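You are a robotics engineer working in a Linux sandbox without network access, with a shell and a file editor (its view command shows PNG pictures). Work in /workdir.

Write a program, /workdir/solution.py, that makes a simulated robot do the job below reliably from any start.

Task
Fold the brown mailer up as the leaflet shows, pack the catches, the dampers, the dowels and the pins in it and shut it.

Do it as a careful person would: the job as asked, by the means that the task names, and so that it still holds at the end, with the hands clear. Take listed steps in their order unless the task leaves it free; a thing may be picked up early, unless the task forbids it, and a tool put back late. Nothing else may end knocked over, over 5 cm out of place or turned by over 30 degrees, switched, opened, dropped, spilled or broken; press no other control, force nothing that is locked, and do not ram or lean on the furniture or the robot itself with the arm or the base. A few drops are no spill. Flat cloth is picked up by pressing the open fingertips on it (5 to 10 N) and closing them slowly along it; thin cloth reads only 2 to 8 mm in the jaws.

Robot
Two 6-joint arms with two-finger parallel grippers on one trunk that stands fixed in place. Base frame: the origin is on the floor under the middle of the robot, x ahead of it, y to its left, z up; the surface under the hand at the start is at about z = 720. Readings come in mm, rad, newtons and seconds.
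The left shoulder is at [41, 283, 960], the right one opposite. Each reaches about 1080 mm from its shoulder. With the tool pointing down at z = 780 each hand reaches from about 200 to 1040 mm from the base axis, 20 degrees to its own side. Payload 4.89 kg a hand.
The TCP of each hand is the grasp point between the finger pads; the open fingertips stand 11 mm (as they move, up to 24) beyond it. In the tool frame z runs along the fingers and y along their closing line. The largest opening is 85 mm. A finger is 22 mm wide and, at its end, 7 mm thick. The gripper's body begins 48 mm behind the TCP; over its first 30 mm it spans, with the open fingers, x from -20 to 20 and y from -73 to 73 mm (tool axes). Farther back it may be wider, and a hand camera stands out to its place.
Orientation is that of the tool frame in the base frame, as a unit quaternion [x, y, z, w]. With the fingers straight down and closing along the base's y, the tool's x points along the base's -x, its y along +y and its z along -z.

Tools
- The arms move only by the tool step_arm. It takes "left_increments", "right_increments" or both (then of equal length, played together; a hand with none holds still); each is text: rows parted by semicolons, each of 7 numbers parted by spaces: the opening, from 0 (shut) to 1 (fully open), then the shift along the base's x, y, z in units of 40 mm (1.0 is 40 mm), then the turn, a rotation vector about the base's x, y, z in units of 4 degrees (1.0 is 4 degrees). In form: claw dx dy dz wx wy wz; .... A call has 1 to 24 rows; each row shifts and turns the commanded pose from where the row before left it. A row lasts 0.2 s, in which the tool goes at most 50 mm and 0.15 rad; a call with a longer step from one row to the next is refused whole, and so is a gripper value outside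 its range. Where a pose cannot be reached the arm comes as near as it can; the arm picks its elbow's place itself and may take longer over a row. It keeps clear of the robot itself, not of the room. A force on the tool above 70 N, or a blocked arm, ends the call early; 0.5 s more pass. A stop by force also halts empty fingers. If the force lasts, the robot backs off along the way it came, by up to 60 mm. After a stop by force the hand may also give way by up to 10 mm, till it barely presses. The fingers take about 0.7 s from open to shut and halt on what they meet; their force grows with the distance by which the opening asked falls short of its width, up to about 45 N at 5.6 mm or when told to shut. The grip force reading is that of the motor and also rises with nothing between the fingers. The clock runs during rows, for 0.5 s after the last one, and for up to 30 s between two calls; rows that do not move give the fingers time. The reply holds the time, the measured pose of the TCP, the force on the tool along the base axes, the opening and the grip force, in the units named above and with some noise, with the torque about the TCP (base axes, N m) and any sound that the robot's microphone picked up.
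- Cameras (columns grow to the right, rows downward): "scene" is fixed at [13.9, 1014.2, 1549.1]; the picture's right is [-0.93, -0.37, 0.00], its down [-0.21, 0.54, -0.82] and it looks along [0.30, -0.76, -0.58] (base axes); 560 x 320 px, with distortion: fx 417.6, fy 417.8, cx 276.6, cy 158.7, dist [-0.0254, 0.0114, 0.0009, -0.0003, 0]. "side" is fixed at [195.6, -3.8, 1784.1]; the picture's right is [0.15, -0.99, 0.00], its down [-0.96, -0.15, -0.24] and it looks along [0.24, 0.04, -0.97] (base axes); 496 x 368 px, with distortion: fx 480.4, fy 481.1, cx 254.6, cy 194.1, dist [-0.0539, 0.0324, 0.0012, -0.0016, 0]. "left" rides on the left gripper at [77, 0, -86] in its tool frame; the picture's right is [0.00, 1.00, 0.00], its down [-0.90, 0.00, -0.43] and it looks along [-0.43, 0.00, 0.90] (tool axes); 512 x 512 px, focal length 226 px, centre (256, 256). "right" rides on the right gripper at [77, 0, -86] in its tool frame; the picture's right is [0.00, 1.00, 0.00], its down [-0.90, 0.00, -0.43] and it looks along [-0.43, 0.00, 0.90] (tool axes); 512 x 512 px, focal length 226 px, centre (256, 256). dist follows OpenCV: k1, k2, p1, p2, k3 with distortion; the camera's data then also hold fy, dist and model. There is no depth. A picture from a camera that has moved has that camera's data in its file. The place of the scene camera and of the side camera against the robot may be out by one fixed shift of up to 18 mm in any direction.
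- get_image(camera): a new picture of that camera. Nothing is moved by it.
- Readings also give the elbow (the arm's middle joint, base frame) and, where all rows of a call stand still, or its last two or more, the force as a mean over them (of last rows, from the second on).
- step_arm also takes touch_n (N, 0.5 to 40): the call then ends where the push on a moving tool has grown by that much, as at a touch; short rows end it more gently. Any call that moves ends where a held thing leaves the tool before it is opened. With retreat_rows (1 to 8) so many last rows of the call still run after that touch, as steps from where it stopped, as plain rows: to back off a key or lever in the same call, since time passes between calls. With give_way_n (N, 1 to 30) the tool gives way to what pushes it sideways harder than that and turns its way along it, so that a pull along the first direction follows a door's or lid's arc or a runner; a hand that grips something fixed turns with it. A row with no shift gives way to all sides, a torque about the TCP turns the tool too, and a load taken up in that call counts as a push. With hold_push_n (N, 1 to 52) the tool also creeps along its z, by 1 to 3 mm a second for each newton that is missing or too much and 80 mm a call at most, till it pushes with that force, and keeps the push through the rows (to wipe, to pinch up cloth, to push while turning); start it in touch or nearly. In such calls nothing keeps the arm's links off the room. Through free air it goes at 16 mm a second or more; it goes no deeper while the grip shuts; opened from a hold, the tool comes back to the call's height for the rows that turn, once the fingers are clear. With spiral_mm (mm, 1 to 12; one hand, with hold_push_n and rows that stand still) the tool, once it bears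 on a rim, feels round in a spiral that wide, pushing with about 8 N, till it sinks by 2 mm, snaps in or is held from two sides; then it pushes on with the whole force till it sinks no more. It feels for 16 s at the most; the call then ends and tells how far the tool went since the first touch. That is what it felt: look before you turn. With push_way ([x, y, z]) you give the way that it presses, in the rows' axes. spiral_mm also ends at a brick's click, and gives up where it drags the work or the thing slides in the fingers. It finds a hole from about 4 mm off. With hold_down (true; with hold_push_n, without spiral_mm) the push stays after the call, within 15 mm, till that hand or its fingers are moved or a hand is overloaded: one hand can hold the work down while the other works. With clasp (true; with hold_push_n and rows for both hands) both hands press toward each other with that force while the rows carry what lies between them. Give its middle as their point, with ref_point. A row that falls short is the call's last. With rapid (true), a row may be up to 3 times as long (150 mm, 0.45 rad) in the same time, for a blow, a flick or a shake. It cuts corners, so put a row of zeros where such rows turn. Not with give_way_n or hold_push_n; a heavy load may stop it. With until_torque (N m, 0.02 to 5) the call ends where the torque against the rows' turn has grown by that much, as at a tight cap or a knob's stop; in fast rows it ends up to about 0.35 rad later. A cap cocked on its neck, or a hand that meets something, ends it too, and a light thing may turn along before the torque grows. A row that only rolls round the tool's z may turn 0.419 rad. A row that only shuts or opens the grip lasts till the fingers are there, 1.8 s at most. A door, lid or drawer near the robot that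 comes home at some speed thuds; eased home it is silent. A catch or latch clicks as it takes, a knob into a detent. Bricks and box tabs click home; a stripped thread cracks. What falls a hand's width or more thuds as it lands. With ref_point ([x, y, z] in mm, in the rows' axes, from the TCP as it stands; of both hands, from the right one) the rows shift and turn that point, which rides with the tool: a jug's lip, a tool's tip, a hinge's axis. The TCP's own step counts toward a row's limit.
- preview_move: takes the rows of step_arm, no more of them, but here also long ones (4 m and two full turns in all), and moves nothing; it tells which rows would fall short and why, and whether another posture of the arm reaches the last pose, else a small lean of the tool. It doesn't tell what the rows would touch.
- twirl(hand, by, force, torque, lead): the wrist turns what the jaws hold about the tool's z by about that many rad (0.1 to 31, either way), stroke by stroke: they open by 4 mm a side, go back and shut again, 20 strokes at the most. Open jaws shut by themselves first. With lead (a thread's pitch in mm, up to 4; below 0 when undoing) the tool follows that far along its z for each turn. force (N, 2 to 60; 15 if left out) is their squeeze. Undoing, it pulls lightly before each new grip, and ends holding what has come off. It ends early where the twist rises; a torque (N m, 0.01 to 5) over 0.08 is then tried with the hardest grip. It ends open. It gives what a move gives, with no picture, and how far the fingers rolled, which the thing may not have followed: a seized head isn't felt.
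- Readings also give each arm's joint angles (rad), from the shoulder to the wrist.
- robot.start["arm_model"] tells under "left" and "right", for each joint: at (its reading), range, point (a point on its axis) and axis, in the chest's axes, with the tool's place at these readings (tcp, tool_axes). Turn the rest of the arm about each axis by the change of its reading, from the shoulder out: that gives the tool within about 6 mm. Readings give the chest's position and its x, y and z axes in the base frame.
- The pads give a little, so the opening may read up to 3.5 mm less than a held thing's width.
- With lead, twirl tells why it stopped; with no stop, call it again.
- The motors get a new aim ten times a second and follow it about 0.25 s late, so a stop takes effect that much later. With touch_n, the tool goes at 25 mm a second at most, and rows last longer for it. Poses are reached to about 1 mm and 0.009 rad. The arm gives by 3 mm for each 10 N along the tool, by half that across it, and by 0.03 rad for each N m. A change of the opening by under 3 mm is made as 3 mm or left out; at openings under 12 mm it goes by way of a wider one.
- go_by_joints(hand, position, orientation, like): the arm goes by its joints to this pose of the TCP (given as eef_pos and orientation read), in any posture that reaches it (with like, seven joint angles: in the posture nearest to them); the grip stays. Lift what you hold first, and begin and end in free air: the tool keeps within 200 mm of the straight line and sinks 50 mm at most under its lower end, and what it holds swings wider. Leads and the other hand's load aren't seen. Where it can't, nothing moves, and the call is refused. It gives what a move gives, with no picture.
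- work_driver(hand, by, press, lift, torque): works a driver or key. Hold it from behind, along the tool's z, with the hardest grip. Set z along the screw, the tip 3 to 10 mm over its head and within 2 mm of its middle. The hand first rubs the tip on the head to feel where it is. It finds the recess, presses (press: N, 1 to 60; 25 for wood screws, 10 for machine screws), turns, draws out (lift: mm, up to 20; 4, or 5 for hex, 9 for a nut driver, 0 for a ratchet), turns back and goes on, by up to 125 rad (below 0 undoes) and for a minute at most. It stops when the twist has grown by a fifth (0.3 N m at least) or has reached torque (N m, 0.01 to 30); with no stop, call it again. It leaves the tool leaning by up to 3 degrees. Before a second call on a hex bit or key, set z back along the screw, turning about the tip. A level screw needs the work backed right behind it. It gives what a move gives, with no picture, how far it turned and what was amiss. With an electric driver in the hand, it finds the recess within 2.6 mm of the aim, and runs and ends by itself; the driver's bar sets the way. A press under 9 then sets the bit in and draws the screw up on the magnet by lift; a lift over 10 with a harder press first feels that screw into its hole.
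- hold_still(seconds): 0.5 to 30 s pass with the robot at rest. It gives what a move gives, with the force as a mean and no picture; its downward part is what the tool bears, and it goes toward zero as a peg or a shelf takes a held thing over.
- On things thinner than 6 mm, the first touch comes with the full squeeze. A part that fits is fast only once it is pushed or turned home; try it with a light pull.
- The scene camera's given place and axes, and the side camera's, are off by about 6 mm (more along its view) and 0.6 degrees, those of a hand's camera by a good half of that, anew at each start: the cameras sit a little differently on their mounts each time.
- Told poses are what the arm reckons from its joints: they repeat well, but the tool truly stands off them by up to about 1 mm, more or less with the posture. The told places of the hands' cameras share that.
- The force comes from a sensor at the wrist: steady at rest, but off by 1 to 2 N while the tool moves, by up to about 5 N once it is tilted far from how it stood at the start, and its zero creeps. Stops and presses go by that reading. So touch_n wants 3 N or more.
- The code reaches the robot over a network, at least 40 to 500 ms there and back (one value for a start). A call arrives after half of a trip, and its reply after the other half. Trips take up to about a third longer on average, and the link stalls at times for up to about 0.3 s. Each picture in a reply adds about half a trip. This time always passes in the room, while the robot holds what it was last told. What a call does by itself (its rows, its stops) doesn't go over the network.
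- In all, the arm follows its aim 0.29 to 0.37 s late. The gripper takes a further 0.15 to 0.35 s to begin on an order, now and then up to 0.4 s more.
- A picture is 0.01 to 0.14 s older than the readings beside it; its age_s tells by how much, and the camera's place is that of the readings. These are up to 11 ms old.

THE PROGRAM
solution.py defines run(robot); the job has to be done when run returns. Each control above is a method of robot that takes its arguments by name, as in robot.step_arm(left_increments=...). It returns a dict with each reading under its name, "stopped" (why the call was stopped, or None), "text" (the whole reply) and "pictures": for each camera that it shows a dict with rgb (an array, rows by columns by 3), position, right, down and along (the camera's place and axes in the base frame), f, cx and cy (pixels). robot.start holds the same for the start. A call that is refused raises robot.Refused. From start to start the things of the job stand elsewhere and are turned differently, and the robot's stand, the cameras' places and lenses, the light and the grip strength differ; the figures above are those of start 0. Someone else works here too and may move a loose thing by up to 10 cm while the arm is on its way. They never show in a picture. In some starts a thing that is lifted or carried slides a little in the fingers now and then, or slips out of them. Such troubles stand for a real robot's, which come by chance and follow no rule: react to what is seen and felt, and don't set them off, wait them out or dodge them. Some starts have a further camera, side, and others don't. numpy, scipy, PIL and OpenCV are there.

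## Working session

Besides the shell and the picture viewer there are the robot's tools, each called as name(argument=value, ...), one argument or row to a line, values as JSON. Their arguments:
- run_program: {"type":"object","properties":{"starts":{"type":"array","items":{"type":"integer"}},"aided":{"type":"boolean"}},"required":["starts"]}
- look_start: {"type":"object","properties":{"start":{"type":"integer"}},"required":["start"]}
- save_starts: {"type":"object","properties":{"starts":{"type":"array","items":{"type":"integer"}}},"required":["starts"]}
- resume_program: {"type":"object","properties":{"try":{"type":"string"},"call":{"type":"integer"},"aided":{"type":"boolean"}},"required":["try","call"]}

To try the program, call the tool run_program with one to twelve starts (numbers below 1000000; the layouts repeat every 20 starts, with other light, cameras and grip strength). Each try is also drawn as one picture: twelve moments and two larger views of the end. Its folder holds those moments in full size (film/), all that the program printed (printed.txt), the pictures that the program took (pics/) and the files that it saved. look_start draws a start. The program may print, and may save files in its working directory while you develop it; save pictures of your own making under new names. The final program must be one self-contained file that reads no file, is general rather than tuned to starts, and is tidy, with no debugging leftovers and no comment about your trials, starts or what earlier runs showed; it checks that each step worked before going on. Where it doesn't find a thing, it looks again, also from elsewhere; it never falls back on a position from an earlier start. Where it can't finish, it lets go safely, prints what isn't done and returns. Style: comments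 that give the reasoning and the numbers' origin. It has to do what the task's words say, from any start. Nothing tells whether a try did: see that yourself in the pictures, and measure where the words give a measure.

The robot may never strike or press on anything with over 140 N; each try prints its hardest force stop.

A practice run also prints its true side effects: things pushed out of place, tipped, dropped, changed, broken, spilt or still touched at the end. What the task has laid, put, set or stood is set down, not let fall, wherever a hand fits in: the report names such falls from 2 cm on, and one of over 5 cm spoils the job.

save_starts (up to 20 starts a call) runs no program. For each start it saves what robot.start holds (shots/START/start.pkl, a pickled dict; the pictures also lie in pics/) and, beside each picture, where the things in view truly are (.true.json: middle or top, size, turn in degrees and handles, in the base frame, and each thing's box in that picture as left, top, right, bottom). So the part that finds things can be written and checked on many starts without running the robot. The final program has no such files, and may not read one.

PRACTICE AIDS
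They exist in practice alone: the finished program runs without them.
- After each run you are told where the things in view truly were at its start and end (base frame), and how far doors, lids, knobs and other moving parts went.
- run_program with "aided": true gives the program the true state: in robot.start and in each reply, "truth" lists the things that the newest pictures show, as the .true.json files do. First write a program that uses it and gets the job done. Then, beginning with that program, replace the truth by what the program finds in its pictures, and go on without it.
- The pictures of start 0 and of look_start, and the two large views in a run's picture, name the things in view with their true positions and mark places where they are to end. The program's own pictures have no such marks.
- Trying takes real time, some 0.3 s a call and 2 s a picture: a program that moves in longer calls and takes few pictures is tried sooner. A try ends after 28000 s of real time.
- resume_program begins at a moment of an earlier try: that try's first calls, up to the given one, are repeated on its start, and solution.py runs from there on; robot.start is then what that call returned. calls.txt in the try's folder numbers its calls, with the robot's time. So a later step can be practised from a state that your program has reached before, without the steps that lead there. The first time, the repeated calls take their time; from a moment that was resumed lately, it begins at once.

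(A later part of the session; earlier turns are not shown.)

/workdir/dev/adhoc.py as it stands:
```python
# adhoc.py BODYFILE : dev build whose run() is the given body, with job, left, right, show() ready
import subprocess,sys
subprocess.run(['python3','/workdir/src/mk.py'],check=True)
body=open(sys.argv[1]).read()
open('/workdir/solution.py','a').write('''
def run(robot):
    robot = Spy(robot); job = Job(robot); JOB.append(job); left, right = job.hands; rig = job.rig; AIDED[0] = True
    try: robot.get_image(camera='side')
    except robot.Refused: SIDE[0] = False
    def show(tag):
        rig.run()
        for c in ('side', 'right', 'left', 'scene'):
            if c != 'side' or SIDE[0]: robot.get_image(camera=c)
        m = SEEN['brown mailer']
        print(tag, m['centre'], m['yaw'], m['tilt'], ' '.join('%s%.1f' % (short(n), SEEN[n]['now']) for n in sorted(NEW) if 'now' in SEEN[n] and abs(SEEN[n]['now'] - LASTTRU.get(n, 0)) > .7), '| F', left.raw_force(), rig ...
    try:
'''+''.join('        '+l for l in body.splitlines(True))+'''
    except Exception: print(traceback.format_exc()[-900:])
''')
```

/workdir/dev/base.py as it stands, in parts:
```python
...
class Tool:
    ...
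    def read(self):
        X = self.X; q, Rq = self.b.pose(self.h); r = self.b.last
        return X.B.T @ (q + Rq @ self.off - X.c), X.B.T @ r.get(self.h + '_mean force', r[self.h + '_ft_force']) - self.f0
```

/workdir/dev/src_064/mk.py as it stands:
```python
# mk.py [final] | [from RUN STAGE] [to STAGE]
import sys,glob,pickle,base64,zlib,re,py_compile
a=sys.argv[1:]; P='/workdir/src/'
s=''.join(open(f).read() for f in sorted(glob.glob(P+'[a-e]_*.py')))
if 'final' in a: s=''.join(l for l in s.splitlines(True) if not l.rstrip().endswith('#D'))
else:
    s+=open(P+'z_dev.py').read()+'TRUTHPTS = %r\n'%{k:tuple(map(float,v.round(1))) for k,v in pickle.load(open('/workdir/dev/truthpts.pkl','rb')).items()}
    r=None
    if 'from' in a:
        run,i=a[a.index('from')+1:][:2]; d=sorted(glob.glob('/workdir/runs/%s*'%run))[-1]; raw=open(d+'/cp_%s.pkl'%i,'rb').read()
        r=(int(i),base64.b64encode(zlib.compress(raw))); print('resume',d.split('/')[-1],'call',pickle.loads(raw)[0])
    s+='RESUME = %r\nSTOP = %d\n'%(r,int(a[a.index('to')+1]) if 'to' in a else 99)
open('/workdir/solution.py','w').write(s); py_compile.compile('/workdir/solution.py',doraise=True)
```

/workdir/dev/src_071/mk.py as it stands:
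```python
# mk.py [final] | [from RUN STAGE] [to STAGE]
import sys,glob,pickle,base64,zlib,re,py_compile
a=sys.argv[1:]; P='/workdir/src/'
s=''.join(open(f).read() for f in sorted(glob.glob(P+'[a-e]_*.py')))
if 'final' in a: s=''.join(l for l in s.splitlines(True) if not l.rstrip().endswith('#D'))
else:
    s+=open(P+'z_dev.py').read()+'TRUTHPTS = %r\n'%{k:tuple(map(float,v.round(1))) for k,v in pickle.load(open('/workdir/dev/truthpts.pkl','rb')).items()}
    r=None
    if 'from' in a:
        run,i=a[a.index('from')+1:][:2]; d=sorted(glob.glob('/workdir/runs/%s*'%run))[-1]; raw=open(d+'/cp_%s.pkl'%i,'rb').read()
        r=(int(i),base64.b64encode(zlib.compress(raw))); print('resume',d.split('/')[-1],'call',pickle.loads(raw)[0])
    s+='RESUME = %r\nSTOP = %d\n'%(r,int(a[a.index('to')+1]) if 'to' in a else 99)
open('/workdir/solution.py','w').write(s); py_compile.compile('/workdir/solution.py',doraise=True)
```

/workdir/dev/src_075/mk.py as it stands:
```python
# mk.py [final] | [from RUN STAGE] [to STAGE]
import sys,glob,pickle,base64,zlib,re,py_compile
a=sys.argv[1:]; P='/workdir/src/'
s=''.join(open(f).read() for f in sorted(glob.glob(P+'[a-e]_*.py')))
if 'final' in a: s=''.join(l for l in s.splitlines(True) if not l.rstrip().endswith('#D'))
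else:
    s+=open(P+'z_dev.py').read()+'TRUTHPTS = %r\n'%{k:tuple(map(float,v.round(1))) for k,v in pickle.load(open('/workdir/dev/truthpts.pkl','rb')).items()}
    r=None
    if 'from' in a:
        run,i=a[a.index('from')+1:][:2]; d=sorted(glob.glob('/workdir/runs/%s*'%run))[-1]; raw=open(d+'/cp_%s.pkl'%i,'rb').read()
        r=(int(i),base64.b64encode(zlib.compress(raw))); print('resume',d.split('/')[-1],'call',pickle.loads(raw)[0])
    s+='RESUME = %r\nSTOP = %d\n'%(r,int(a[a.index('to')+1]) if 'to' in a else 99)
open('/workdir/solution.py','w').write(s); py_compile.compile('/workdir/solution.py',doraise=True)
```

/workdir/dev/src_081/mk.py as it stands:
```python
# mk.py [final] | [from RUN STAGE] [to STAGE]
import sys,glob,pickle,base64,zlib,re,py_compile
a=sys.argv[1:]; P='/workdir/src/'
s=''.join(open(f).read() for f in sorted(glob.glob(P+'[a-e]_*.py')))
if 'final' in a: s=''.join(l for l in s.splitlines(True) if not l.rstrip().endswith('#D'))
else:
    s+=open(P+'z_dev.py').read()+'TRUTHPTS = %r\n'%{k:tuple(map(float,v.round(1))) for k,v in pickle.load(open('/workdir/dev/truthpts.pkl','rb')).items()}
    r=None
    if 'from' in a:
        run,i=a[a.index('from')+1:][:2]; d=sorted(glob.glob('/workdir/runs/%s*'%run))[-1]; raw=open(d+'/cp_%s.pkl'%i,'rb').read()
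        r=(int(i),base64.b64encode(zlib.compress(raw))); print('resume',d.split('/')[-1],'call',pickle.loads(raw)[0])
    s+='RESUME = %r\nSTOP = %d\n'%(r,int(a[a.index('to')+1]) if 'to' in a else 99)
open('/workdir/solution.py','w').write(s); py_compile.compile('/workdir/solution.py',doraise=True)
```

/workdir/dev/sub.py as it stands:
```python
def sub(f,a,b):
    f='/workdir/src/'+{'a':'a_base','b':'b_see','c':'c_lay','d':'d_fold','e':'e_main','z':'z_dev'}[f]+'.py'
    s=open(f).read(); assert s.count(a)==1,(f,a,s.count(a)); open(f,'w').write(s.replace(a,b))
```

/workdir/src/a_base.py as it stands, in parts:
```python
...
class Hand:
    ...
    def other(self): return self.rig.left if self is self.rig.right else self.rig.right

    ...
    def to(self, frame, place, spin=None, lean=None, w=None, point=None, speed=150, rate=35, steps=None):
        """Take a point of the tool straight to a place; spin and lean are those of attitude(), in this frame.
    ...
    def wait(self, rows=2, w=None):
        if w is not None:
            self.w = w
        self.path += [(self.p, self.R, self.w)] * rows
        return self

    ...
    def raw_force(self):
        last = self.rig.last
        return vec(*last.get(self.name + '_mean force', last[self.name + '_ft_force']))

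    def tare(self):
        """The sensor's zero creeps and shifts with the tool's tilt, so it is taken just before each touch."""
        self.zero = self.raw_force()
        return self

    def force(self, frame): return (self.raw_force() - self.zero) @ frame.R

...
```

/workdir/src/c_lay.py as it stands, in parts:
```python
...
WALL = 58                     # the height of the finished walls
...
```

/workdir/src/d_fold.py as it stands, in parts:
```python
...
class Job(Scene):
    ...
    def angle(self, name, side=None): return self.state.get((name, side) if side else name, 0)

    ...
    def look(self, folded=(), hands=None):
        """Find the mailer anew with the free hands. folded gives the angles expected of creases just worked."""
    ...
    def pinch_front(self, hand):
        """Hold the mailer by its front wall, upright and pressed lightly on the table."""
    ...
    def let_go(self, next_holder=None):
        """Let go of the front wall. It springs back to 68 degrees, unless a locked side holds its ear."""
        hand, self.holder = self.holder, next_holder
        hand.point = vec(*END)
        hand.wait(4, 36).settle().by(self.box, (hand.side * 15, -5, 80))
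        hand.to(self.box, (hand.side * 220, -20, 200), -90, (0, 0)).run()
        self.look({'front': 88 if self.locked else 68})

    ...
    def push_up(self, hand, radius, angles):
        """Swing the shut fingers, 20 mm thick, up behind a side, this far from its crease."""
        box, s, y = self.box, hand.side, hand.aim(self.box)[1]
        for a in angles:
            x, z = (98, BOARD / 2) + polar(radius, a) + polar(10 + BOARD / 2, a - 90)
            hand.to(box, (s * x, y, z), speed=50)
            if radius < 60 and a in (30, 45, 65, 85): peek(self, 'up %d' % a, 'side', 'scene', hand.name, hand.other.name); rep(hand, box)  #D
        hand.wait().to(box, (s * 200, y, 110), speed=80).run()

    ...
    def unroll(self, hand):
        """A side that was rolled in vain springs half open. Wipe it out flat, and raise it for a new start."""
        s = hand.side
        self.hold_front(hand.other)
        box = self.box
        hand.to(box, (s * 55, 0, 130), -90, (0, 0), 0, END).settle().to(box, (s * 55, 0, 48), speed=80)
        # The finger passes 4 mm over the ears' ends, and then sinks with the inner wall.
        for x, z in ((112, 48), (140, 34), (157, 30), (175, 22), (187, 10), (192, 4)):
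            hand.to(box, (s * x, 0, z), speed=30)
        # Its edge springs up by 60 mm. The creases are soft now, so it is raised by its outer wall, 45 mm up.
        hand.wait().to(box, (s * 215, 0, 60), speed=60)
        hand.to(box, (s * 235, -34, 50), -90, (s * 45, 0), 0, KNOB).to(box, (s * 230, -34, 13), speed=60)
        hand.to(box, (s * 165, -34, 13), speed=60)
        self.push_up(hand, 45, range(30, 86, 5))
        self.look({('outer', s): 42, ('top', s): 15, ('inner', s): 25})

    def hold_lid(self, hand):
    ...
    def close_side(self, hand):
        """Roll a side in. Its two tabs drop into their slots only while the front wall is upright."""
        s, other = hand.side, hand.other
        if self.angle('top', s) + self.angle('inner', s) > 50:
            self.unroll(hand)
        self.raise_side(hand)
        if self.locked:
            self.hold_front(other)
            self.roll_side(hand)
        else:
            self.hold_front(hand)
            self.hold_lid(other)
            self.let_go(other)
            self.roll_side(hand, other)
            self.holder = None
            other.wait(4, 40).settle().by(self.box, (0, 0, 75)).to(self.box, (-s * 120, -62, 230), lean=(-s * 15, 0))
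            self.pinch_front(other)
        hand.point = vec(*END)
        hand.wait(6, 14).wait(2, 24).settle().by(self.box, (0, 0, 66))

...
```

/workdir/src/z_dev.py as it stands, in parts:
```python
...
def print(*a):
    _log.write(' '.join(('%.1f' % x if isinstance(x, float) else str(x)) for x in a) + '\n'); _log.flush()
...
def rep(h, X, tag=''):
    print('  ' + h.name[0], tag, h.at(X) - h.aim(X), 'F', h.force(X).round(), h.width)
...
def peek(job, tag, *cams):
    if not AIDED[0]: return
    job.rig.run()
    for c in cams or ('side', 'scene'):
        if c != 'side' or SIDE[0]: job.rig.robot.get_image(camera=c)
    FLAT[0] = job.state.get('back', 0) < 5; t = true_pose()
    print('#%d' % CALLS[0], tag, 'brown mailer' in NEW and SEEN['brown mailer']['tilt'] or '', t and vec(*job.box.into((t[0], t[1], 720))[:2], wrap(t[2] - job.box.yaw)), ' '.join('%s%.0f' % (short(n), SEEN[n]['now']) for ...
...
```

```bash
cd /workdir; cat $(ls -d runs/* | tail -1)/log.txt; echo; cat runs/103*/log.txt | tail -22; echo; cat runs/104*/log.txt
```

```text
#4 look [484.8  -2.  -90. ] ag 0.97 [ 2.3 -1.  -0.1] Ba89 Fl41 Lw102 Rw101 | LBE90 LLW94 LOW90 LWT93 RBE90 RIW93 RLW97 ROW90 RWT86 TF43
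begin [486.0, 0.0, 721.0] -90.0 0  | F [-0.5  0.1 -0.2] [-3.2 -1.  -3.1] 0.0 0.0
  r press [-0.3 -0.5 -0. ] F [ 0. -0.  0.] 0.0
Traceback (most recent call last):
  File "solution.py", line 1873, in run
    job.shut(); show("shut")
    ~~~~~~~~^^
  File "solution.py", line 1642, in shut
    self.press(self.right, (94.5, -30, WALL), -90, (40, 0), 18)
    ~~~~~~~~~~^^^^^^^^^^^^^^^^^^^^^^^^^^^^^^^^^^^^^^^^^^^^^^^^^
  File "solution.py", line 1173, in press
    need(hand.force(box)[2] > newtons / 2 and hand.at(box)[2] > place[2] - 2, 'found nothing to press on')
    ~~~~^^^^^^^^^^^^^^^^^^^^^^^^^^^^^^^^^^^^^^^^^^^^^^^^^^^^^^^^^^^^^^^^^^^^^^^^^^^^^^^^^^^^^^^^^^^^^^^^^^
  File "solution.py", line 34, in need
    raise Snag(complaint)
<run_path>.Snag: found nothing to press on


#18 look [501.5   5.9 -92.9] ag 0.95 [ 0.1 -1.5  0.1] Fr67 Ro26 Rt32 | RIW34 RWT21
  r front wall [0.  0.7 0.8] F [-1. -1.  3.] 3.5
sag 59.9
  l lid [-0.5  0.8  4.6] F [ 0. -0.  9.] 2.9
#30 look [501.    5.  -92.7] ag 0.99 [ 0.1 -1.   0.3] Ba89 Rt39 | BW89
Traceback (most recent call last):
  File "solution.py", line 1866, in run
    job.lock_side(right); show("locked")
    ~~~~~~~~~~~~~^^^^^^^
  File "solution.py", line 1468, in lock_side
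    self.close_side(hand)
    ~~~~~~~~~~~~~~~^^^^^^
  File "solution.py", line 1454, in close_side
    self.roll_side(hand, other)
    ~~~~~~~~~~~~~~^^^^^^^^^^^^^
  File "solution.py", line 1388, in roll_side
    need(self.angle('outer', s) > 28, 'the side has sunk')
    ~~~~^^^^^^^^^^^^^^^^^^^^^^^^^^^^^^^^^^^^^^^^^^^^^^^^^^
  File "solution.py", line 34, in need
    raise Snag(complaint)
<run_path>.Snag: the side has sunk


#4 look [499.4  -3.6 -92.5] ag 0.94 [-0.4 -1.9  0. ] Ba62 Fr68 Ro49 Lo40 Rfe87 Lfe88 Rbe86 Lbe88 Rt51 Ri47 | LBE86 LIW7 LOW38 LWT4 RBE86 RIW68 ROW50 RWT40
  l front wall [0.1 0.3 1.4] F [ 0. -2.  4.] 2.9
#14 up 30  [-0.5  0.5  0.3] FW90 LFE88 RFE86 RIW34 ROW36 RWT21
  r  [-0.   0.   0.7] F [ 0. -1.  2.] 0.0
#19 up 45  [-0.5  0.5  0.3] ROW48
  r  [-0.4 -0.1  0.5] F [ 0. -2.  1.] 0.0
#24 up 65  [-0.5  0.5  0.3] ROW66
  r  [-0.4 -0.1  0.7] F [ 1. -1.  2.] 0.0
#29 up 85  [-0.5  0.5  0.3] ROW84
  r  [0.3 0.2 0.1] F [1. 0. 1.] 0.0
#32 look [497.7  -4.  -91.9] ag 0.99 [ 0.7 -2.2  0.4] Ro40 Rt28 Ri30 | BW61
unrolled [500.0, -3.0, 721.0] -92.0 0  | F [-0.8 -0.6  3.8] [-0.4  0.4  1.6] 2.9 0.0
```

```bash
cd /workdir; cat runs/103*/log.txt | head -12 | cut -c1-220; diff <(sed -n '/def push_up/,/def hold_lid/p' runs/103*/solution.py) <(sed -n '/def push_up/,/def hold_lid/p' runs/104*/solution.py); sed -n 178,200p runs/103*/calls.txt; echo;  sed -n 178,192p runs/104*/calls.txt; tail -12 runs/103*/solution.py
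```

```text
#4 look [499.3  -3.6 -92.5] ag 0.94 [-0.4 -1.9  0. ] Ba62 Fr68 Ro49 Lo40 Rfe87 Lfe88 Rbe86 Lbe88 Rt51 Ri47 | LBE86 LIW7 LOW38 LWT4 RBE86 RIW68 ROW50 RWT40
  l front wall [0.5 0.7 0.9] F [ 0. -0.  3.] 3.5
#13 look [498.5   2.7 -92.1] ag 0.62 [-1.2 -1.5  0.6] Ro42 Rt22 Ri18 | BW61 FW89 LFE88 RFE87
#18 look [501.5   5.9 -92.9] ag 0.95 [ 0.1 -1.5  0.1] Fr67 Ro26 Rt32 | RIW34 RWT21
  r front wall [0.  0.7 0.8] F [-1. -1.  3.] 3.5
sag 59.9
  l lid [-0.5  0.8  4.6] F [ 0. -0.  9.] 2.9
#30 look [501.    5.  -92.7] ag 0.99 [ 0.1 -1.   0.3] Ba89 Rt39 | BW89
Traceback (most recent call last):
  File "solution.py", line 1866, in run
    job.lock_side(right); show("locked")
    ~~~~~~~~~~~~~^^^^^^^
6a7
>             if radius < 60 and a in (30, 45, 65, 85): peek(self, 'up %d' % a, 'side', 'scene', hand.name, hand.other.name); rep(hand, box)  #D
178 504.7 s get_image
179 505.0 s get_image
180 506.5 s step_arm
181 506.7 s get_image
182 507.1 s get_image
183 512.3 s step_arm
184 523.1 s step_arm
185 525.5 s step_arm
186 531.2 s step_arm
187 536.9 s step_arm
188 542.5 s step_arm
189 545.4 s step_arm
190 547.7 s step_arm
191 547.9 s get_image
192 550.9 s step_arm
193 555.5 s step_arm
194 557.8 s step_arm
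195 558.0 s get_image
196 558.3 s get_image
197 563.0 s step_arm
198 573.8 s step_arm
199 579.4 s step_arm
200 580.9 s step_arm

178 504.7 s get_image
179 505.0 s get_image
180 506.5 s step_arm
181 506.7 s get_image
182 507.1 s get_image
183 512.4 s step_arm
184 517.8 s step_arm
185 520.3 s step_arm
186 526.0 s step_arm
187 531.7 s step_arm
188 535.3 s step_arm
189 535.5 s get_image
190 535.8 s get_image
191 536.1 s get_image
192 536.5 s get_image
        m = SEEN['brown mailer']
        print(tag, m['centre'], m['yaw'], m['tilt'], ' '.join('%s%.1f' % (short(n), SEEN[n]['now']) for n in sorted(NEW) if 'now' in SEEN[n] and abs(SEEN[n]['now'] - LASTTRU.get(n, 0)) > .7), '| F', left.raw_force(), right.raw_force(), left.width, right.width); LASTTRU.update({n: SEEN[n].get('now', 0) for n in NEW})
    try:
        right.w = 0; left.w = 0
        for h in job.hands: h.angles[0] = 180; h.read_angles()
        job.state = dict(x=493., y=-5., yaw=-91., back=65, front=68, lid=0, flap=0)
        job.state.update({('outer', 1): 40, ('outer', -1): 39, ('front ear', 1): 87, ('front ear', -1): 87, ('back ear', 1): 87, ('back ear', -1): 87})
        job.stand = Frame(493, -3, -90)
        job.look({'back': 65, 'front': 68, ('outer', 1): 52, ('top', 1): 45, ('inner', 1): 40})
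        job.lock_side(right); show("locked")

    except Exception: print(traceback.format_exc()[-900:])
```

```bash
cd /workdir; cat > /tmp/e.py <<'E'
exec(open('/workdir/dev/sub.py').read())
sub('d','''            if radius < 60 and a in (30, 45, 65, 85): peek(self, 'up %d' % a, 'side', 'scene', hand.name, hand.other.name); rep(hand, box)  #D
''','')
sub('d','''        hand.to(box, (s * 165, -34, 13), speed=60)
        self.push_up(hand, 45, range(30, 86, 5))
        self.look({('outer', s): 42, ('top', s): 15, ('inner', s): 25})
''','''        peek(self, 'wiped', 'side', 'scene', hand.name, hand.other.name); rep(hand, box)  #D
        hand.to(box, (s * 165, -34, 13), speed=60)
        peek(self, 'under', 'side', 'scene', hand.name, hand.other.name); rep(hand, box)  #D
        self.push_up(hand, 45, range(30, 86, 5))
        peek(self, 'up', 'side', 'scene', hand.name, hand.other.name); rep(hand, box)  #D
        self.look({('outer', s): 40, ('top', s): 21, ('inner', s): 34})
''')
sub('d','''self.angle('inner', s) > 50:''','''self.angle('inner', s) > 72:''')
sub('d','''(94.5, -30, WALL)''','''(93.8, -30, WALL)''')
E
python3 /tmp/e.py; sed -i 's/^job.unroll(right).*/job.lock_side(right); show("locked")/' /tmp/b.py; python3 dev/adhoc.py /tmp/b.py
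```

```text
(no output)
```

resume_program(
  try="084_start150",
  call=178,
  aided=true,
)

```text
start 150: the program ran to its end; ended at 608 s after 44 calls; force stops 0; side effects: wr box lid is still touched; wr box flap is still touched; picture: runs/108_start150/film.png
truly, at the start (base frame, mm): brown mailer middle [555.0, 110.0, 721.0], turned -120.0 degrees; catches middle [816.0, 227.0, 729.0], turned 131.0 degrees; brown mailer inside top [558.0, 108.0, 723.0], turned -120.0 degrees; dampers middle [476.0, 379.0, 729.0], turned 97.0 degrees; dowels middle [687.0, -183.0, 729.0], turned 16.0 degrees; pins middle [575.0, -169.0, 729.0], turned 33.0 degrees; brown mailer left inner wall middle [649.0, 272.0, 721.0], turned to 0.0 degrees (shut 90.0, open 0.0); brown mailer left wall top middle [633.0, 246.0, 721.0], turned to 0.0 degrees (shut 90.0, open 0.0); brown mailer left front ear middle [545.0, 253.0, 721.0], turned to -0.0 degrees (shut 90.0, open 0.0); brown mailer left outer wall middle [618.0, 219.0, 721.0], turned to -0.0 degrees (shut 90.0, open 0.0); brown mailer left back ear middle [683.0, 172.0, 721.0], turned to 0.0 degrees (shut 90.0, open 0.0); brown mailer right back ear middle [564.0, -33.0, 721.0], turned to 0.0 degrees (shut 90.0, open 0.0); brown mailer right inner wall middle [461.0, -52.0, 721.0], turned to 0.0 degrees (shut 90.0, open 0.0); brown mailer right lid wing middle [641.0, -64.0, 721.0], turned to 0.0 degrees (shut 90.0, open 0.0); brown mailer right wall top middle [476.0, -26.0, 721.0], turned to 0.0 degrees (shut 90.0, open 0.0); brown mailer front wall middle [484.0, 151.0, 721.0], turned to 0.0 degrees (shut 90.0, open 0.0)
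truly, at the end (base frame, mm): brown mailer middle [504.0, 0.0, 721.0], turned -92.0 degrees; catches middle [816.0, 227.0, 729.0], turned 131.0 degrees; brown mailer inside top [508.0, 0.0, 723.0], turned -92.0 degrees; dampers middle [477.0, 412.0, 729.0], turned 90.0 degrees; dowels middle [716.0, -229.0, 729.0], turned 90.0 degrees; pins middle [596.0, -329.0, 729.0], turned 90.0 degrees; brown mailer tuck flap middle [558.0, -2.0, 905.0], turned to -0.2 degrees (shut 90.0, open 0.0); brown mailer lid middle [559.0, -2.0, 829.0], turned to 2.4 degrees (shut 90.0, open 0.0); brown mailer left lid wing middle [563.0, 105.0, 830.0], turned to 0.1 degrees (shut 90.0, open 0.0); brown mailer right lid wing middle [554.0, -109.0, 830.0], turned to 0.1 degrees (shut 90.0, open 0.0); brown mailer back wall middle [559.0, -2.0, 749.0], turned to 88.1 degrees (shut 90.0, open 0.0); brown mailer left back ear middle [539.0, 95.0, 748.0], turned to 85.9 degrees (shut 90.0, open 0.0); brown mailer left inner wall middle [511.0, 165.0, 780.0], turned to 6.6 degrees (shut 90.0, open 0.0); brown mailer left wall top middle [510.0, 145.0, 757.0], turned to 4.3 degrees (shut 90.0, open 0.0); brown mailer left front ear middle [465.0, 98.0, 755.0], turned to 87.8 degrees (shut 90.0, open 0.0); brown mailer right inner wall middle [497.0, -153.0, 780.0], turned to 34.4 degrees (shut 90.0, open 0.0)
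truly, parts that move: brown mailer left inner wall turns from 90 (shut) to 0 (open) degrees: 0 at the start, 0 to 6.7 on the way, 6.6 at the end; brown mailer left wall top turns from 90 (shut) to 0 (open) degrees: 0 at the start, 0 to 4.4 on the way, 4.3 at the end; brown mailer left front ear turns from 90 (shut) to 0 (open) degrees: -0 at the start, -0 to 88 on the way, 87.8 at the end; brown mailer left outer wall turns from 90 (shut) to 0 (open) degrees: -0 at the start, -0 to 38.5 on the way, 37.9 at the end; brown mailer left back ear turns from 90 (shut) to 0 (open) degrees: 0 at the start, 0 to 86.1 on the way, 85.9 at the end; brown mailer right back ear turns from 90 (shut) to 0 (open) degrees: 0 at the start, 0 to 85.9 on the way, 85.7 at the end; brown mailer right inner wall turns from 90 (shut) to 0 (open) degrees: 0 at the start, 0 to 68.1 on the way, 34.4 at the end; brown mailer right lid wing turns from 90 (shut) to 0 (open) degrees: 0 at the start, 0 to 0.1 on the way, 0.1 at the end
```

```bash
cd /workdir; cat $(ls -d runs/* | tail -1)/log.txt | cut -c1-200
```

```text
#4 look [499.4  -3.6 -92.5] ag 0.94 [-0.4 -1.9  0. ] Ba62 Fr68 Ro49 Lo40 Rfe87 Lfe88 Rbe86 Lbe88 Rt51 Ri47 | LBE86 LIW7 LOW38 LWT4 RBE86 RIW68 ROW50 RWT40
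  l front wall [-0.2  0.4  1.1] F [1. 0. 3.] 3.2
#14 wiped  [-0.3  0.8 -0. ] BW61 FW89 LFE88 RIW26 ROW14 RWT15
  r  [-0.   0.3  0.7] F [-0. -1.  3.] 0.0
#19 under  [-0.4  0.8  0. ] RFE86 RIW34 ROW20 RWT20
  r  [-0.1 -0.5  0.6] F [-0. -1.  2.] 0.0
#24 up 6 [-3.9  0.2 -0. ] ROW31
  r  [0.4 0.  0.4] F [-1. -1.  2.] 0.0
#26 look [498.1   1.2 -92.2] ag 0.63 [-1.  -1.8  0.1] Rt14 Ri27 
#31 look [503.1   2.4 -92.5] ag 0.95 [-0.4 -1.8  0.3] Fr67 Ro28 Rt23 
  r front wall [-0.1  0.5  0.9] F [-0. -0.  3.] 4.1
sag 59.9
  l lid [-0.3  1.5  4. ] F [-1. -1.  9.] 2.9
#44 look [502.4   0.4 -92.2] ag 0.98 [-0.4 -1.6 -0.2] Ba89 Rt32 | BW88
Traceback (most recent call last):
  File "solution.py", line 1874, in run
    job.lock_side(right); show("locked")
    ~~~~~~~~~~~~~^^^^^^^
  File "solution.py", line 1471, in lock_side
    self.close_side(hand)
    ~~~~~~~~~~~~~~~^^^^^^
  File "solution.py", line 1457, in close_side
    self.roll_side(hand, other)
    ~~~~~~~~~~~~~~^^^^^^^^^^^^^
  File "solution.py", line 1391, in roll_side
    need(self.angle('outer', s) > 28, 'the side has sunk')
    ~~~~^^^^^^^^^^^^^^^^^^^^^^^^^^^^^^^^^^^^^^^^^^^^^^^^^^
  File "solution.py", line 34, in need
    raise Snag(complaint)
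<run_path>.Snag: the side has sunk
```

```bash
cd /workdir; ls runs/108*/pics | tail -30 | tr '\n' ' '; cat dev/pp.py
```

```text
234_scene.json 234_scene.png 235_right.json 235_right.png 236_left.json 236_left.png 238_side.json 238_side.png 239_scene.json 239_scene.png 240_right.json 240_right.png 241_left.json 241_left.png 243_side.json 243_side.png 244_scene.json 244_scene.png 245_right.json 245_right.png 246_left.json 246_left.png 248_right.json 248_right.png 252_left.json 252_left.png 253_right.json 253_right.png 267_right.json 267_right.png import sys,cv2,numpy as np
d='/workdir/runs/'+sys.argv[1]+'/pics/'; import glob
ims=[]
for k in sys.argv[2:]:
    i=np.clip(255*(cv2.imread(glob.glob(d+k+'_*.png')[0])[10:370,76:436]/255.)**.7,0,255).astype('u1'); cv2.putText(i,k,(4,18),0,.6,(255,255,255),2); ims.append(i)
while len(ims)%4 and len(ims)>4: ims.append(0*ims[0])
cv2.imwrite('/tmp/w.png',np.vstack([np.hstack(ims[k:k+4]) for k in range(0,len(ims),4)]))
```

```bash
cd /workdir; python3 - <<'E'
import cv2,glob,numpy as np
d=glob.glob('runs/108*')[0]+'/pics/'
rows=[]
for a in ((234,235,236),(239,240,241),(244,245,246)):
    r=[]
    for k in a:
        i=cv2.imread(glob.glob(d+'%d_*.png'%k)[0])
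        if i.shape[0]==320: i=cv2.resize(i[60:240,170:400],None,fx=2,fy=2)
        else: i=i[40:400,40:480]
        r.append(np.clip(255*(i/255.)**.7,0,255).astype('u1'))
    rows.append(np.hstack(r))
cv2.imwrite('/tmp/w.png',np.vstack(rows))
E
```

```text
(no output)
```

View /tmp/w.png

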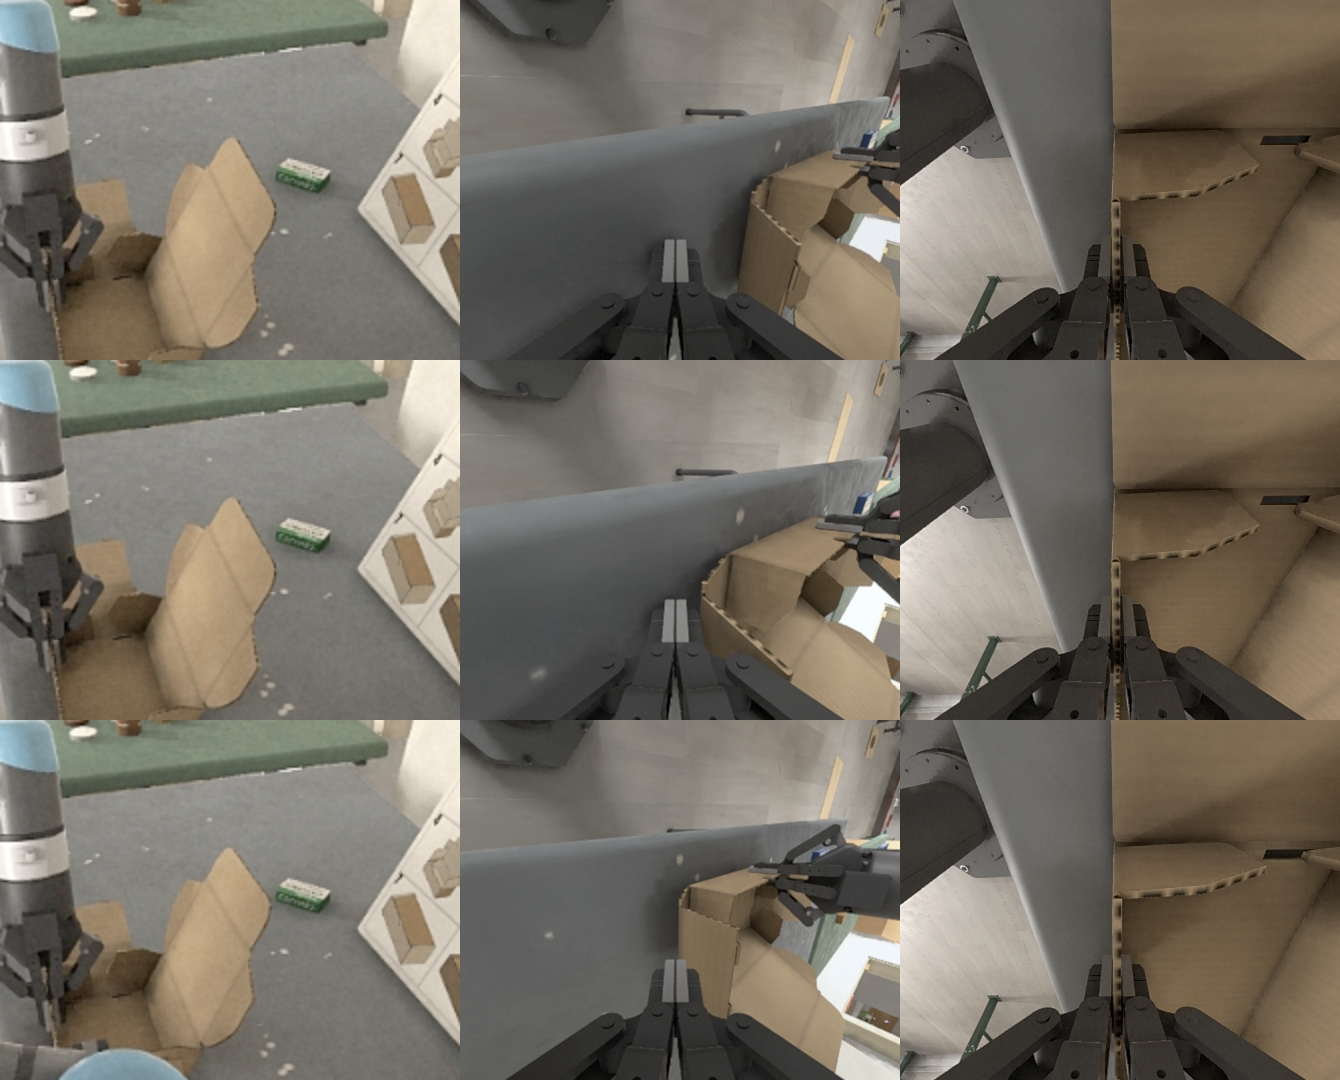

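```bash
cd /workdir; cat > /tmp/e.py <<'E'
exec(open('/workdir/dev/sub.py').read())
sub('d','''            hand.to(box, (s * x, y, z), speed=50)
''','''            hand.to(box, (s * x, y, z), speed=50)
            if radius < 60 and a % 10 == 0: hand.wait(3); peek(self, 'up %d' % a, 'side', hand.name, hand.other.name); print('     ', hand.force(box), hand.other.force(box), hand.other.width, self.rig.last[hand.other.name + '_grasp_force'])  #D
''')
sub('d','''        peek(self, 'wiped', 'side', 'scene', hand.name, hand.other.name); rep(hand, box)  #D
''','''        hand.wait(3).run().tare(); print(hand.other.force(box)); hand.other.tare()  #D
''')
sub('d','''        peek(self, 'under', 'side', 'scene', hand.name, hand.other.name); rep(hand, box)  #D
''','')
E
python3 /tmp/e.py; sed -i 's/^job.lock_side(right).*/job.unroll(right); show("unrolled")/' /tmp/b.py; python3 dev/adhoc.py /tmp/b.py
```

```text
(no output)
```

resume_program(
  try="084_start150",
  call=178,
  aided=true,
)

```text
start 150: the program ran to its end; ended at 565 s after 45 calls; force stops 0; side effects: wr box front is still touched; picture: runs/109_start150/film.png
truly, at the start (base frame, mm): brown mailer middle [555.0, 110.0, 721.0], turned -120.0 degrees; catches middle [816.0, 227.0, 729.0], turned 131.0 degrees; brown mailer inside top [558.0, 108.0, 723.0], turned -120.0 degrees; dampers middle [476.0, 379.0, 729.0], turned 97.0 degrees; dowels middle [687.0, -183.0, 729.0], turned 16.0 degrees; pins middle [575.0, -169.0, 729.0], turned 33.0 degrees; brown mailer left inner wall middle [649.0, 272.0, 721.0], turned to 0.0 degrees (shut 90.0, open 0.0); brown mailer left wall top middle [633.0, 246.0, 721.0], turned to 0.0 degrees (shut 90.0, open 0.0); brown mailer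 left front ear middle [545.0, 253.0, 721.0], turned to -0.0 degrees (shut 90.0, open 0.0); brown mailer left outer wall middle [618.0, 219.0, 721.0], turned to -0.0 degrees (shut 90.0, open 0.0); brown mailer left back ear middle [683.0, 172.0, 721.0], turned to 0.0 degrees (shut 90.0, open 0.0); brown mailer right back ear middle [564.0, -33.0, 721.0], turned to 0.0 degrees (shut 90.0, open 0.0); brown mailer right inner wall middle [461.0, -52.0, 721.0], turned to 0.0 degrees (shut 90.0, open 0.0); brown mailer right lid wing middle [641.0, -64.0, 721.0], turned to 0.0 degrees (shut 90.0, open 0.0); brown mailer right wall top middle [476.0, -26.0, 721.0], turned to 0.0 degrees (shut 90.0, open 0.0); brown mailer front wall middle [484.0, 151.0, 721.0], turned to 0.0 degrees (shut 90.0, open 0.0)
truly, at the end (base frame, mm): brown mailer middle [500.0, -3.0, 721.0], turned -92.0 degrees; catches middle [816.0, 227.0, 729.0], turned 131.0 degrees; brown mailer inside top [504.0, -3.0, 723.0], turned -92.0 degrees; dampers middle [477.0, 412.0, 729.0], turned 90.0 degrees; dowels middle [716.0, -229.0, 729.0], turned 90.0 degrees; pins middle [596.0, -329.0, 729.0], turned 90.0 degrees; brown mailer front wall middle [446.0, 0.0, 749.0], turned to 89.8 degrees (shut 90.0, open 0.0); brown mailer left front ear middle [473.0, 94.0, 748.0], turned to 87.9 degrees (shut 90.0, open 0.0); brown mailer left outer wall middle [505.0, 117.0, 739.0], turned to 38.1 degrees (shut 90.0, open 0.0); brown mailer left back ear middle [550.0, 92.0, 756.0], turned to 86.0 degrees (shut 90.0, open 0.0); brown mailer left wall top middle [506.0, 141.0, 758.0], turned to 4.4 degrees (shut 90.0, open 0.0); brown mailer back wall middle [567.0, -6.0, 746.0], turned to 61.3 degrees (shut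 90.0, open 0.0); brown mailer left inner wall middle [507.0, 162.0, 780.0], turned to 6.7 degrees (shut 90.0, open 0.0); brown mailer right front ear middle [465.0, -98.0, 748.0], turned to 86.5 degrees (shut 90.0, open 0.0); brown mailer right lid wing middle [601.0, -114.0, 817.0], turned to 0.1 degrees (shut 90.0, open 0.0); brown mailer right back ear middle [541.0, -101.0, 756.0], turned to 85.8 degrees (shut 90.0, open 0.0)
truly, parts that move: brown mailer left inner wall turns from 90 (shut) to 0 (open) degrees: 0 at the start, 0 to 6.7 on the way, 6.7 at the end; brown mailer left wall top turns from 90 (shut) to 0 (open) degrees: 0 at the start, 0 to 4.4 on the way, 4.4 at the end; brown mailer left front ear turns from 90 (shut) to 0 (open) degrees: -0 at the start, -0 to 88 on the way, 87.9 at the end; brown mailer left outer wall turns from 90 (shut) to 0 (open) degrees: -0 at the start, -0 to 38.5 on the way, 38.1 at the end; brown mailer left back ear turns from 90 (shut) to 0 (open) degrees: 0 at the start, 0 to 86.1 on the way, 86 at the end; brown mailer right back ear turns from 90 (shut) to 0 (open) degrees: 0 at the start, 0 to 85.9 on the way, 85.8 at the end; brown mailer right inner wall turns from 90 (shut) to 0 (open) degrees: 0 at the start, 0 to 68.1 on the way, 33.8 at the end; brown mailer right lid wing turns from 90 (shut) to 0 (open) degrees: 0 at the start, 0 to 0.1 on the way, 0.1 at the end
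```

```bash
cd /workdir; cat $(ls -d runs/* | tail -1)/log.txt | cut -c1-200
```

```text
#4 look [499.4  -3.6 -92.5] ag 0.94 [-0.4 -1.9  0. ] Ba62 Fr68 Ro49 Lo40 Rfe87 Lfe88 Rbe86 Lbe88 Rt51 Ri47 | LBE86 LIW7 LOW38 LWT4 RBE86 RIW68 ROW50 RWT40
  l front wall [-0.2 -0.2  1.3] F [ 0. -2.  3.] 2.9
[ 0.5 -1.5  5.7]
#14 up 30  [-0.6  0.3 -0.1] FW90 LFE88 RFE86 RIW34 ROW35 RWT22
      [0.6 0.8 0.1] [-0.1  0.1 -0. ] 2.9 15.3
#18 up 40  [-0.6  0.3 -0.1] ROW42
      [ 0.5  0.  -0.9] [ 0.   0.2 -0. ] 2.9 15.8
#22 up 50  [-0.6  0.3 -0.1] ROW51
      [ 0.5  0.2 -1. ] [-0.   0.3 -0.2] 2.9 14.7
#26 up 60  [-0.6  0.3 -0.1] ROW60
      [ 0.9  1.1 -1. ] [-0.1  0.2 -0.1] 2.9 15.2
#30 up 70  [-1.   0.5  0.2] ROW69
      [ 0.9  0.3 -0.5] [-0.1  0.4 -0.2] 2.9 15.2
#34 up 80  [-0.9  0.5  0.2] BW61 ROW78
      [ 1.5  0.5 -1. ] [-0.3  0.5 -0.2] 2.9 15.3
#39 up  [-1.   0.5  0.2] RFE86
  r  [ 0.6  0.6 -0.5] F [-1.  0. -0.] 0.0
#41 look [497.3  -3.4 -91.9] ag 0.99 [ 0.9 -2.6  0.4] Ro35 Rt26 Ri34 
unrolled [500.0, -3.0, 721.0] -92.0 0  | F [-1.  -0.3  5.5] [-0.3  0.4  1.5] 2.9 0.0
```

```bash
cd /workdir; cat > /tmp/e.py <<'E'
exec(open('/workdir/dev/sub.py').read())
sub('d','''            if radius < 60 and a % 10 == 0: hand.wait(3); peek(self, 'up %d' % a, 'side', hand.name, hand.other.name); print('     ', hand.force(box), hand.other.force(box), hand.other.width, self.rig.last[hand.other.name + '_grasp_force'])  #D
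''','')
sub('d','''        hand.wait(3).run().tare(); print(hand.other.force(box)); hand.other.tare()  #D
''','')
sub('d','range(30, 86, 5)','range(20, 87, 2)')
E
python3 /tmp/e.py; sed -i 's/^job.unroll(right).*/job.lock_side(right); show("locked")/' /tmp/b.py; python3 dev/adhoc.py /tmp/b.py
```

```text
(no output)
```

resume_program(
  try="084_start150",
  call=178,
  aided=true,
)

```text
start 150: the program ran to its end; ended at 639 s after 48 calls; force stops 0; side effects: wr box right front ear is still touched; wr box lid is still touched; wr box flap is still touched; picture: runs/110_start150/film.png
truly, at the start (base frame, mm): brown mailer middle [555.0, 110.0, 721.0], turned -120.0 degrees; catches middle [816.0, 227.0, 729.0], turned 131.0 degrees; brown mailer inside top [558.0, 108.0, 723.0], turned -120.0 degrees; dampers middle [476.0, 379.0, 729.0], turned 97.0 degrees; dowels middle [687.0, -183.0, 729.0], turned 16.0 degrees; pins middle [575.0, -169.0, 729.0], turned 33.0 degrees; brown mailer left inner wall middle [649.0, 272.0, 721.0], turned to 0.0 degrees (shut 90.0, open 0.0); brown mailer left wall top middle [633.0, 246.0, 721.0], turned to 0.0 degrees (shut 90.0, open 0.0); brown mailer left front ear middle [545.0, 253.0, 721.0], turned to -0.0 degrees (shut 90.0, open 0.0); brown mailer left outer wall middle [618.0, 219.0, 721.0], turned to -0.0 degrees (shut 90.0, open 0.0); brown mailer left back ear middle [683.0, 172.0, 721.0], turned to 0.0 degrees (shut 90.0, open 0.0); brown mailer right back ear middle [564.0, -33.0, 721.0], turned to 0.0 degrees (shut 90.0, open 0.0); brown mailer right inner wall middle [461.0, -52.0, 721.0], turned to 0.0 degrees (shut 90.0, open 0.0); brown mailer right lid wing middle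 [641.0, -64.0, 721.0], turned to 0.0 degrees (shut 90.0, open 0.0); brown mailer right wall top middle [476.0, -26.0, 721.0], turned to 0.0 degrees (shut 90.0, open 0.0); brown mailer front wall middle [484.0, 151.0, 721.0], turned to 0.0 degrees (shut 90.0, open 0.0)
truly, at the end (base frame, mm): brown mailer middle [502.0, 4.0, 722.0], turned -93.0 degrees; catches middle [816.0, 227.0, 729.0], turned 131.0 degrees; brown mailer inside top [506.0, 3.0, 723.0], turned -93.0 degrees; dowels middle [716.0, -229.0, 729.0], turned 90.0 degrees; pins middle [596.0, -329.0, 729.0], turned 90.0 degrees; brown mailer right front ear middle [455.0, -89.0, 755.0], turned to 90.0 degrees (shut 90.0, open 0.0); brown mailer right outer wall middle [497.0, -120.0, 732.0], turned to 22.3 degrees (shut 90.0, open 0.0); brown mailer tuck flap middle [556.0, 1.0, 905.0], turned to -0.5 degrees (shut 90.0, open 0.0); brown mailer right back ear middle [529.0, -95.0, 748.0], turned to 85.6 degrees (shut 90.0, open 0.0); brown mailer right wall top middle [495.0, -148.0, 745.0], turned to 23.6 degrees (shut 90.0, open 0.0); brown mailer right inner wall middle [495.0, -153.0, 774.0], turned to 37.5 degrees (shut 90.0, open 0.0); brown mailer lid middle [557.0, 1.0, 829.0], turned to 2.3 degrees (shut 90.0, open 0.0); brown mailer left lid wing middle [562.0, 108.0, 830.0], turned to 0.1 degrees (shut 90.0, open 0.0); brown mailer front wall middle [438.0, 6.0, 747.0], turned to 66.7 degrees (shut 90.0, open 0.0); brown mailer right lid wing middle [552.0, -106.0, 830.0], turned to 0.1 degrees (shut 90.0, open 0.0); brown mailer back wall middle [557.0, 1.0, 749.0], turned to 88.4 degrees (shut 90.0, open 0.0)
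truly, parts that move: brown mailer left inner wall turns from 90 (shut) to 0 (open) degrees: 0 at the start, 0 to 6.7 on the way, 6.6 at the end; brown mailer left wall top turns from 90 (shut) to 0 (open) degrees: 0 at the start, 0 to 4.4 on the way, 4.3 at the end; brown mailer left front ear turns from 90 (shut) to 0 (open) degrees: -0 at the start, -0 to 88 on the way, 87.8 at the end; brown mailer left outer wall turns from 90 (shut) to 0 (open) degrees: -0 at the start, -0 to 38.5 on the way, 37.8 at the end; brown mailer left back ear turns from 90 (shut) to 0 (open) degrees: 0 at the start, 0 to 86.1 on the way, 85.9 at the end; brown mailer right back ear turns from 90 (shut) to 0 (open) degrees: 0 at the start, 0 to 85.9 on the way, 85.6 at the end; brown mailer right inner wall turns from 90 (shut) to 0 (open) degrees: 0 at the start, 0 to 68.1 on the way, 37.5 at the end; brown mailer right lid wing turns from 90 (shut) to 0 (open) degrees: 0 at the start, 0 to 0.1 on the way, 0.1 at the end
```

```bash
cd /workdir; cat $(ls -d runs/* | tail -1)/log.txt | cut -c1-200
```

```text
#4 look [499.3  -3.6 -92.5] ag 0.94 [-0.4 -1.9  0. ] Ba62 Fr68 Ro49 Lo40 Rfe87 Lfe88 Rbe86 Lbe88 Rt51 Ri47 | LBE86 LIW7 LOW38 LWT4 RBE86 RIW68 ROW50 RWT40
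  l front wall [-0.3  0.4  1.3] F [ 0. -0.  3.] 3.5
#16 up 5 [-5.3  0.3  0.2] BW61 FW90 LFE88 RFE87 RIW36 ROW34 RWT23
  r  [-0.6 -0.4  0.3] F [-1. -1.  2.] 0.0
#18 look [497.7   4.3 -92.2] ag 0.63 [-2.8 -2.4  0.2] Ro43 Rt19 Ri29 
#23 look [501.9   5.6 -92.7] ag 0.95 [-0.5 -2.   0.1] Fr67 Ro30 Rt28 
  r front wall [0.5 0.2 1.8] F [ 0. -1.  6.] 2.9
sag 59.9
  l lid [0.2 0.6 4.4] F [ 1. -0.  9.] 2.9
#35 look [501.2   4.  -92.5] ag 0.98 [ 0.  -0.8  0.5] Ba89 Rt34 | BW88
#43 deeper  [0.4 0.9 0.2] FW86 RIW38
  r  [ 0.6 -0.3 -0.5] F [ 1. -2.  2.] 60.9
  r clamp [0.4 1.  0.2] F [-1.  0.  0.] 2.9
#48 clamp  [0.4 0.9 0.2] FW67 RFE90 ROW22
Traceback (most recent call last):
  File "solution.py", line 1872, in run
    job.lock_side(right); show("locked")
    ~~~~~~~~~~~~~^^^^^^^
  File "solution.py", line 1469, in lock_side
    self.close_side(hand)
    ~~~~~~~~~~~~~~~^^^^^^
  File "solution.py", line 1455, in close_side
    self.roll_side(hand, other)
    ~~~~~~~~~~~~~~^^^^^^^^^^^^^
  File "solution.py", line 1432, in roll_side
    need(7 < hand.width < 12.5, 'the inner wall has not come down')      # outer wall, ear, inner wall: 9 mm
    ~~~~^^^^^^^^^^^^^^^^^^^^^^^^^^^^^^^^^^^^^^^^^^^^^^^^^^^^^^^^^^^
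  File "solution.py", line 34, in need
    raise Snag(complaint)
<run_path>.Snag: the inner wall has not come down
```

```bash
cd /workdir; grep -hE "^  [lr] (front wall|floor|lid) " runs/06[1-4]*/log.txt runs/07*/log.txt | awk '{print $2, $NF}' | sort | uniq -c | awk '{printf "%s:%s x%s; ", $2,$3,$1}'; echo; grep -h "^grip" runs/071*/log.txt | head -8; head -6 /tmp/b.py > /tmp/d.py; cat >> /tmp/d.py <<'E'
def g(tag, h=left): print(tag, h.width, rig.last[h.name + '_grasp_force'], h.raw_force(), rig.last['t'], [l for l in rig.last['text'].split('\n') if 'grip' in l or 'finger' in l][:2])
for k in range(3):
    job.pinch_front(left); g('pinch')
    left.wait(5).run(); g('wait')
    left.wait(1, 0).run(); g('one')
    left.wait(4, 12).run(); g('12')
    left.wait(6, 0).run(); g('shut')
    left.wait(6, 0).run(); g('wait')
    job.let_go()
E
python3 dev/adhoc.py /tmp/d.py
```

```text
floor:2.7 x13; floor:2.8 x20; floor:2.9 x6; floor:3.0 x1; floor:3.1 x3; floor:3.2 x8; floor:3.3 x3; front:2.7 x39; front:2.8 x67; front:2.9 x29; front:3.0 x8; front:3.1 x6; front:3.2 x15; front:3.3 x4; front:3.5 x1; front:3.6 x2; front:3.9 x3; front:4.1 x1; front:4.3 x1; front:4.5 x1; front:6.3 x1; lid:0.0 x3; lid:2.7 x10; lid:2.8 x24; lid:2.9 x9; lid:3.0 x2; lid:3.2 x6; lid:3.3 x4; 
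grip catches 66.1 22.3
grip dampers 69.9 22.6
grip dowels 55.5 22.0
grip pins 52.1 22.0
grip pins 45.3 0.0
grip catches 66.0 24.5
grip dampers 69.9 24.9
grip pins 52.0 25.0
```

resume_program(
  try="084_start150",
  call=178,
  aided=true,
)

```text
start 150: the program ran to its end; ended at 611 s after 40 calls; force stops 0; side effects: none; picture: runs/111_start150/film.png
truly, at the start (base frame, mm): brown mailer middle [555.0, 110.0, 721.0], turned -120.0 degrees; catches middle [816.0, 227.0, 729.0], turned 131.0 degrees; brown mailer inside top [558.0, 108.0, 723.0], turned -120.0 degrees; dampers middle [476.0, 379.0, 729.0], turned 97.0 degrees; dowels middle [687.0, -183.0, 729.0], turned 16.0 degrees; pins middle [575.0, -169.0, 729.0], turned 33.0 degrees; brown mailer left inner wall middle [649.0, 272.0, 721.0], turned to 0.0 degrees (shut 90.0, open 0.0); brown mailer left wall top middle [633.0, 246.0, 721.0], turned to 0.0 degrees (shut 90.0, open 0.0); brown mailer left front ear middle [545.0, 253.0, 721.0], turned to -0.0 degrees (shut 90.0, open 0.0); brown mailer left outer wall middle [618.0, 219.0, 721.0], turned to -0.0 degrees (shut 90.0, open 0.0); brown mailer left back ear middle [683.0, 172.0, 721.0], turned to 0.0 degrees (shut 90.0, open 0.0); brown mailer right back ear middle [564.0, -33.0, 721.0], turned to 0.0 degrees (shut 90.0, open 0.0); brown mailer right inner wall middle [461.0, -52.0, 721.0], turned to 0.0 degrees (shut 90.0, open 0.0); brown mailer right lid wing middle [641.0, -64.0, 721.0], turned to 0.0 degrees (shut 90.0, open 0.0); brown mailer right wall top middle [476.0, -26.0, 721.0], turned to 0.0 degrees (shut 90.0, open 0.0); brown mailer front wall middle [484.0, 151.0, 721.0], turned to 0.0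 degrees (shut 90.0, open 0.0)
truly, at the end (base frame, mm): brown mailer middle [506.0, -1.0, 721.0], turned -94.0 degrees; catches middle [816.0, 227.0, 729.0], turned 131.0 degrees; brown mailer inside top [510.0, -1.0, 723.0], turned -94.0 degrees; dampers middle [477.0, 412.0, 729.0], turned 90.0 degrees; dowels middle [716.0, -229.0, 729.0], turned 90.0 degrees; pins middle [596.0, -329.0, 729.0], turned 90.0 degrees; brown mailer right lid wing middle [606.0, -115.0, 815.0], turned to 0.1 degrees (shut 90.0, open 0.0); brown mailer left lid wing middle [621.0, 99.0, 815.0], turned to 0.1 degrees (shut 90.0, open 0.0); brown mailer left inner wall middle [517.0, 164.0, 779.0], turned to 6.6 degrees (shut 90.0, open 0.0); brown mailer right wall top middle [496.0, -134.0, 767.0], turned to 39.9 degrees (shut 90.0, open 0.0); brown mailer right inner wall middle [498.0, -109.0, 781.0], turned to 67.5 degrees (shut 90.0, open 0.0); brown mailer left wall top middle [516.0, 144.0, 757.0], turned to 4.3 degrees (shut 90.0, open 0.0); brown mailer left back ear middle [559.0, 93.0, 756.0], turned to 85.9 degrees (shut 90.0, open 0.0); brown mailer right back ear middle [545.0, -100.0, 756.0], turned to 85.6 degrees (shut 90.0, open 0.0); brown mailer right outer wall middle [498.0, -116.0, 743.0], turned to 50.1 degrees (shut 90.0, open 0.0); brown mailer left outer wall middle [514.0, 120.0, 738.0], turned to 37.0 degrees (shut 90.0, open 0.0)
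truly, parts that move: brown mailer left inner wall turns from 90 (shut) to 0 (open) degrees: 0 at the start, 0 to 6.7 on the way, 6.6 at the end; brown mailer left wall top turns from 90 (shut) to 0 (open) degrees: 0 at the start, 0 to 4.4 on the way, 4.3 at the end; brown mailer left front ear turns from 90 (shut) to 0 (open) degrees: -0 at the start, -0 to 88 on the way, 87.9 at the end; brown mailer left outer wall turns from 90 (shut) to 0 (open) degrees: -0 at the start, -0 to 38.5 on the way, 37 at the end; brown mailer left back ear turns from 90 (shut) to 0 (open) degrees: 0 at the start, 0 to 86.1 on the way, 85.9 at the end; brown mailer right back ear turns from 90 (shut) to 0 (open) degrees: 0 at the start, 0 to 85.9 on the way, 85.6 at the end; brown mailer right inner wall turns from 90 (shut) to 0 (open) degrees: 0 at the start, 0 to 68.1 on the way, 67.5 at the end; brown mailer right lid wing turns from 90 (shut) to 0 (open) degrees: 0 at the start, 0 to 0.1 on the way, 0.1 at the end
```

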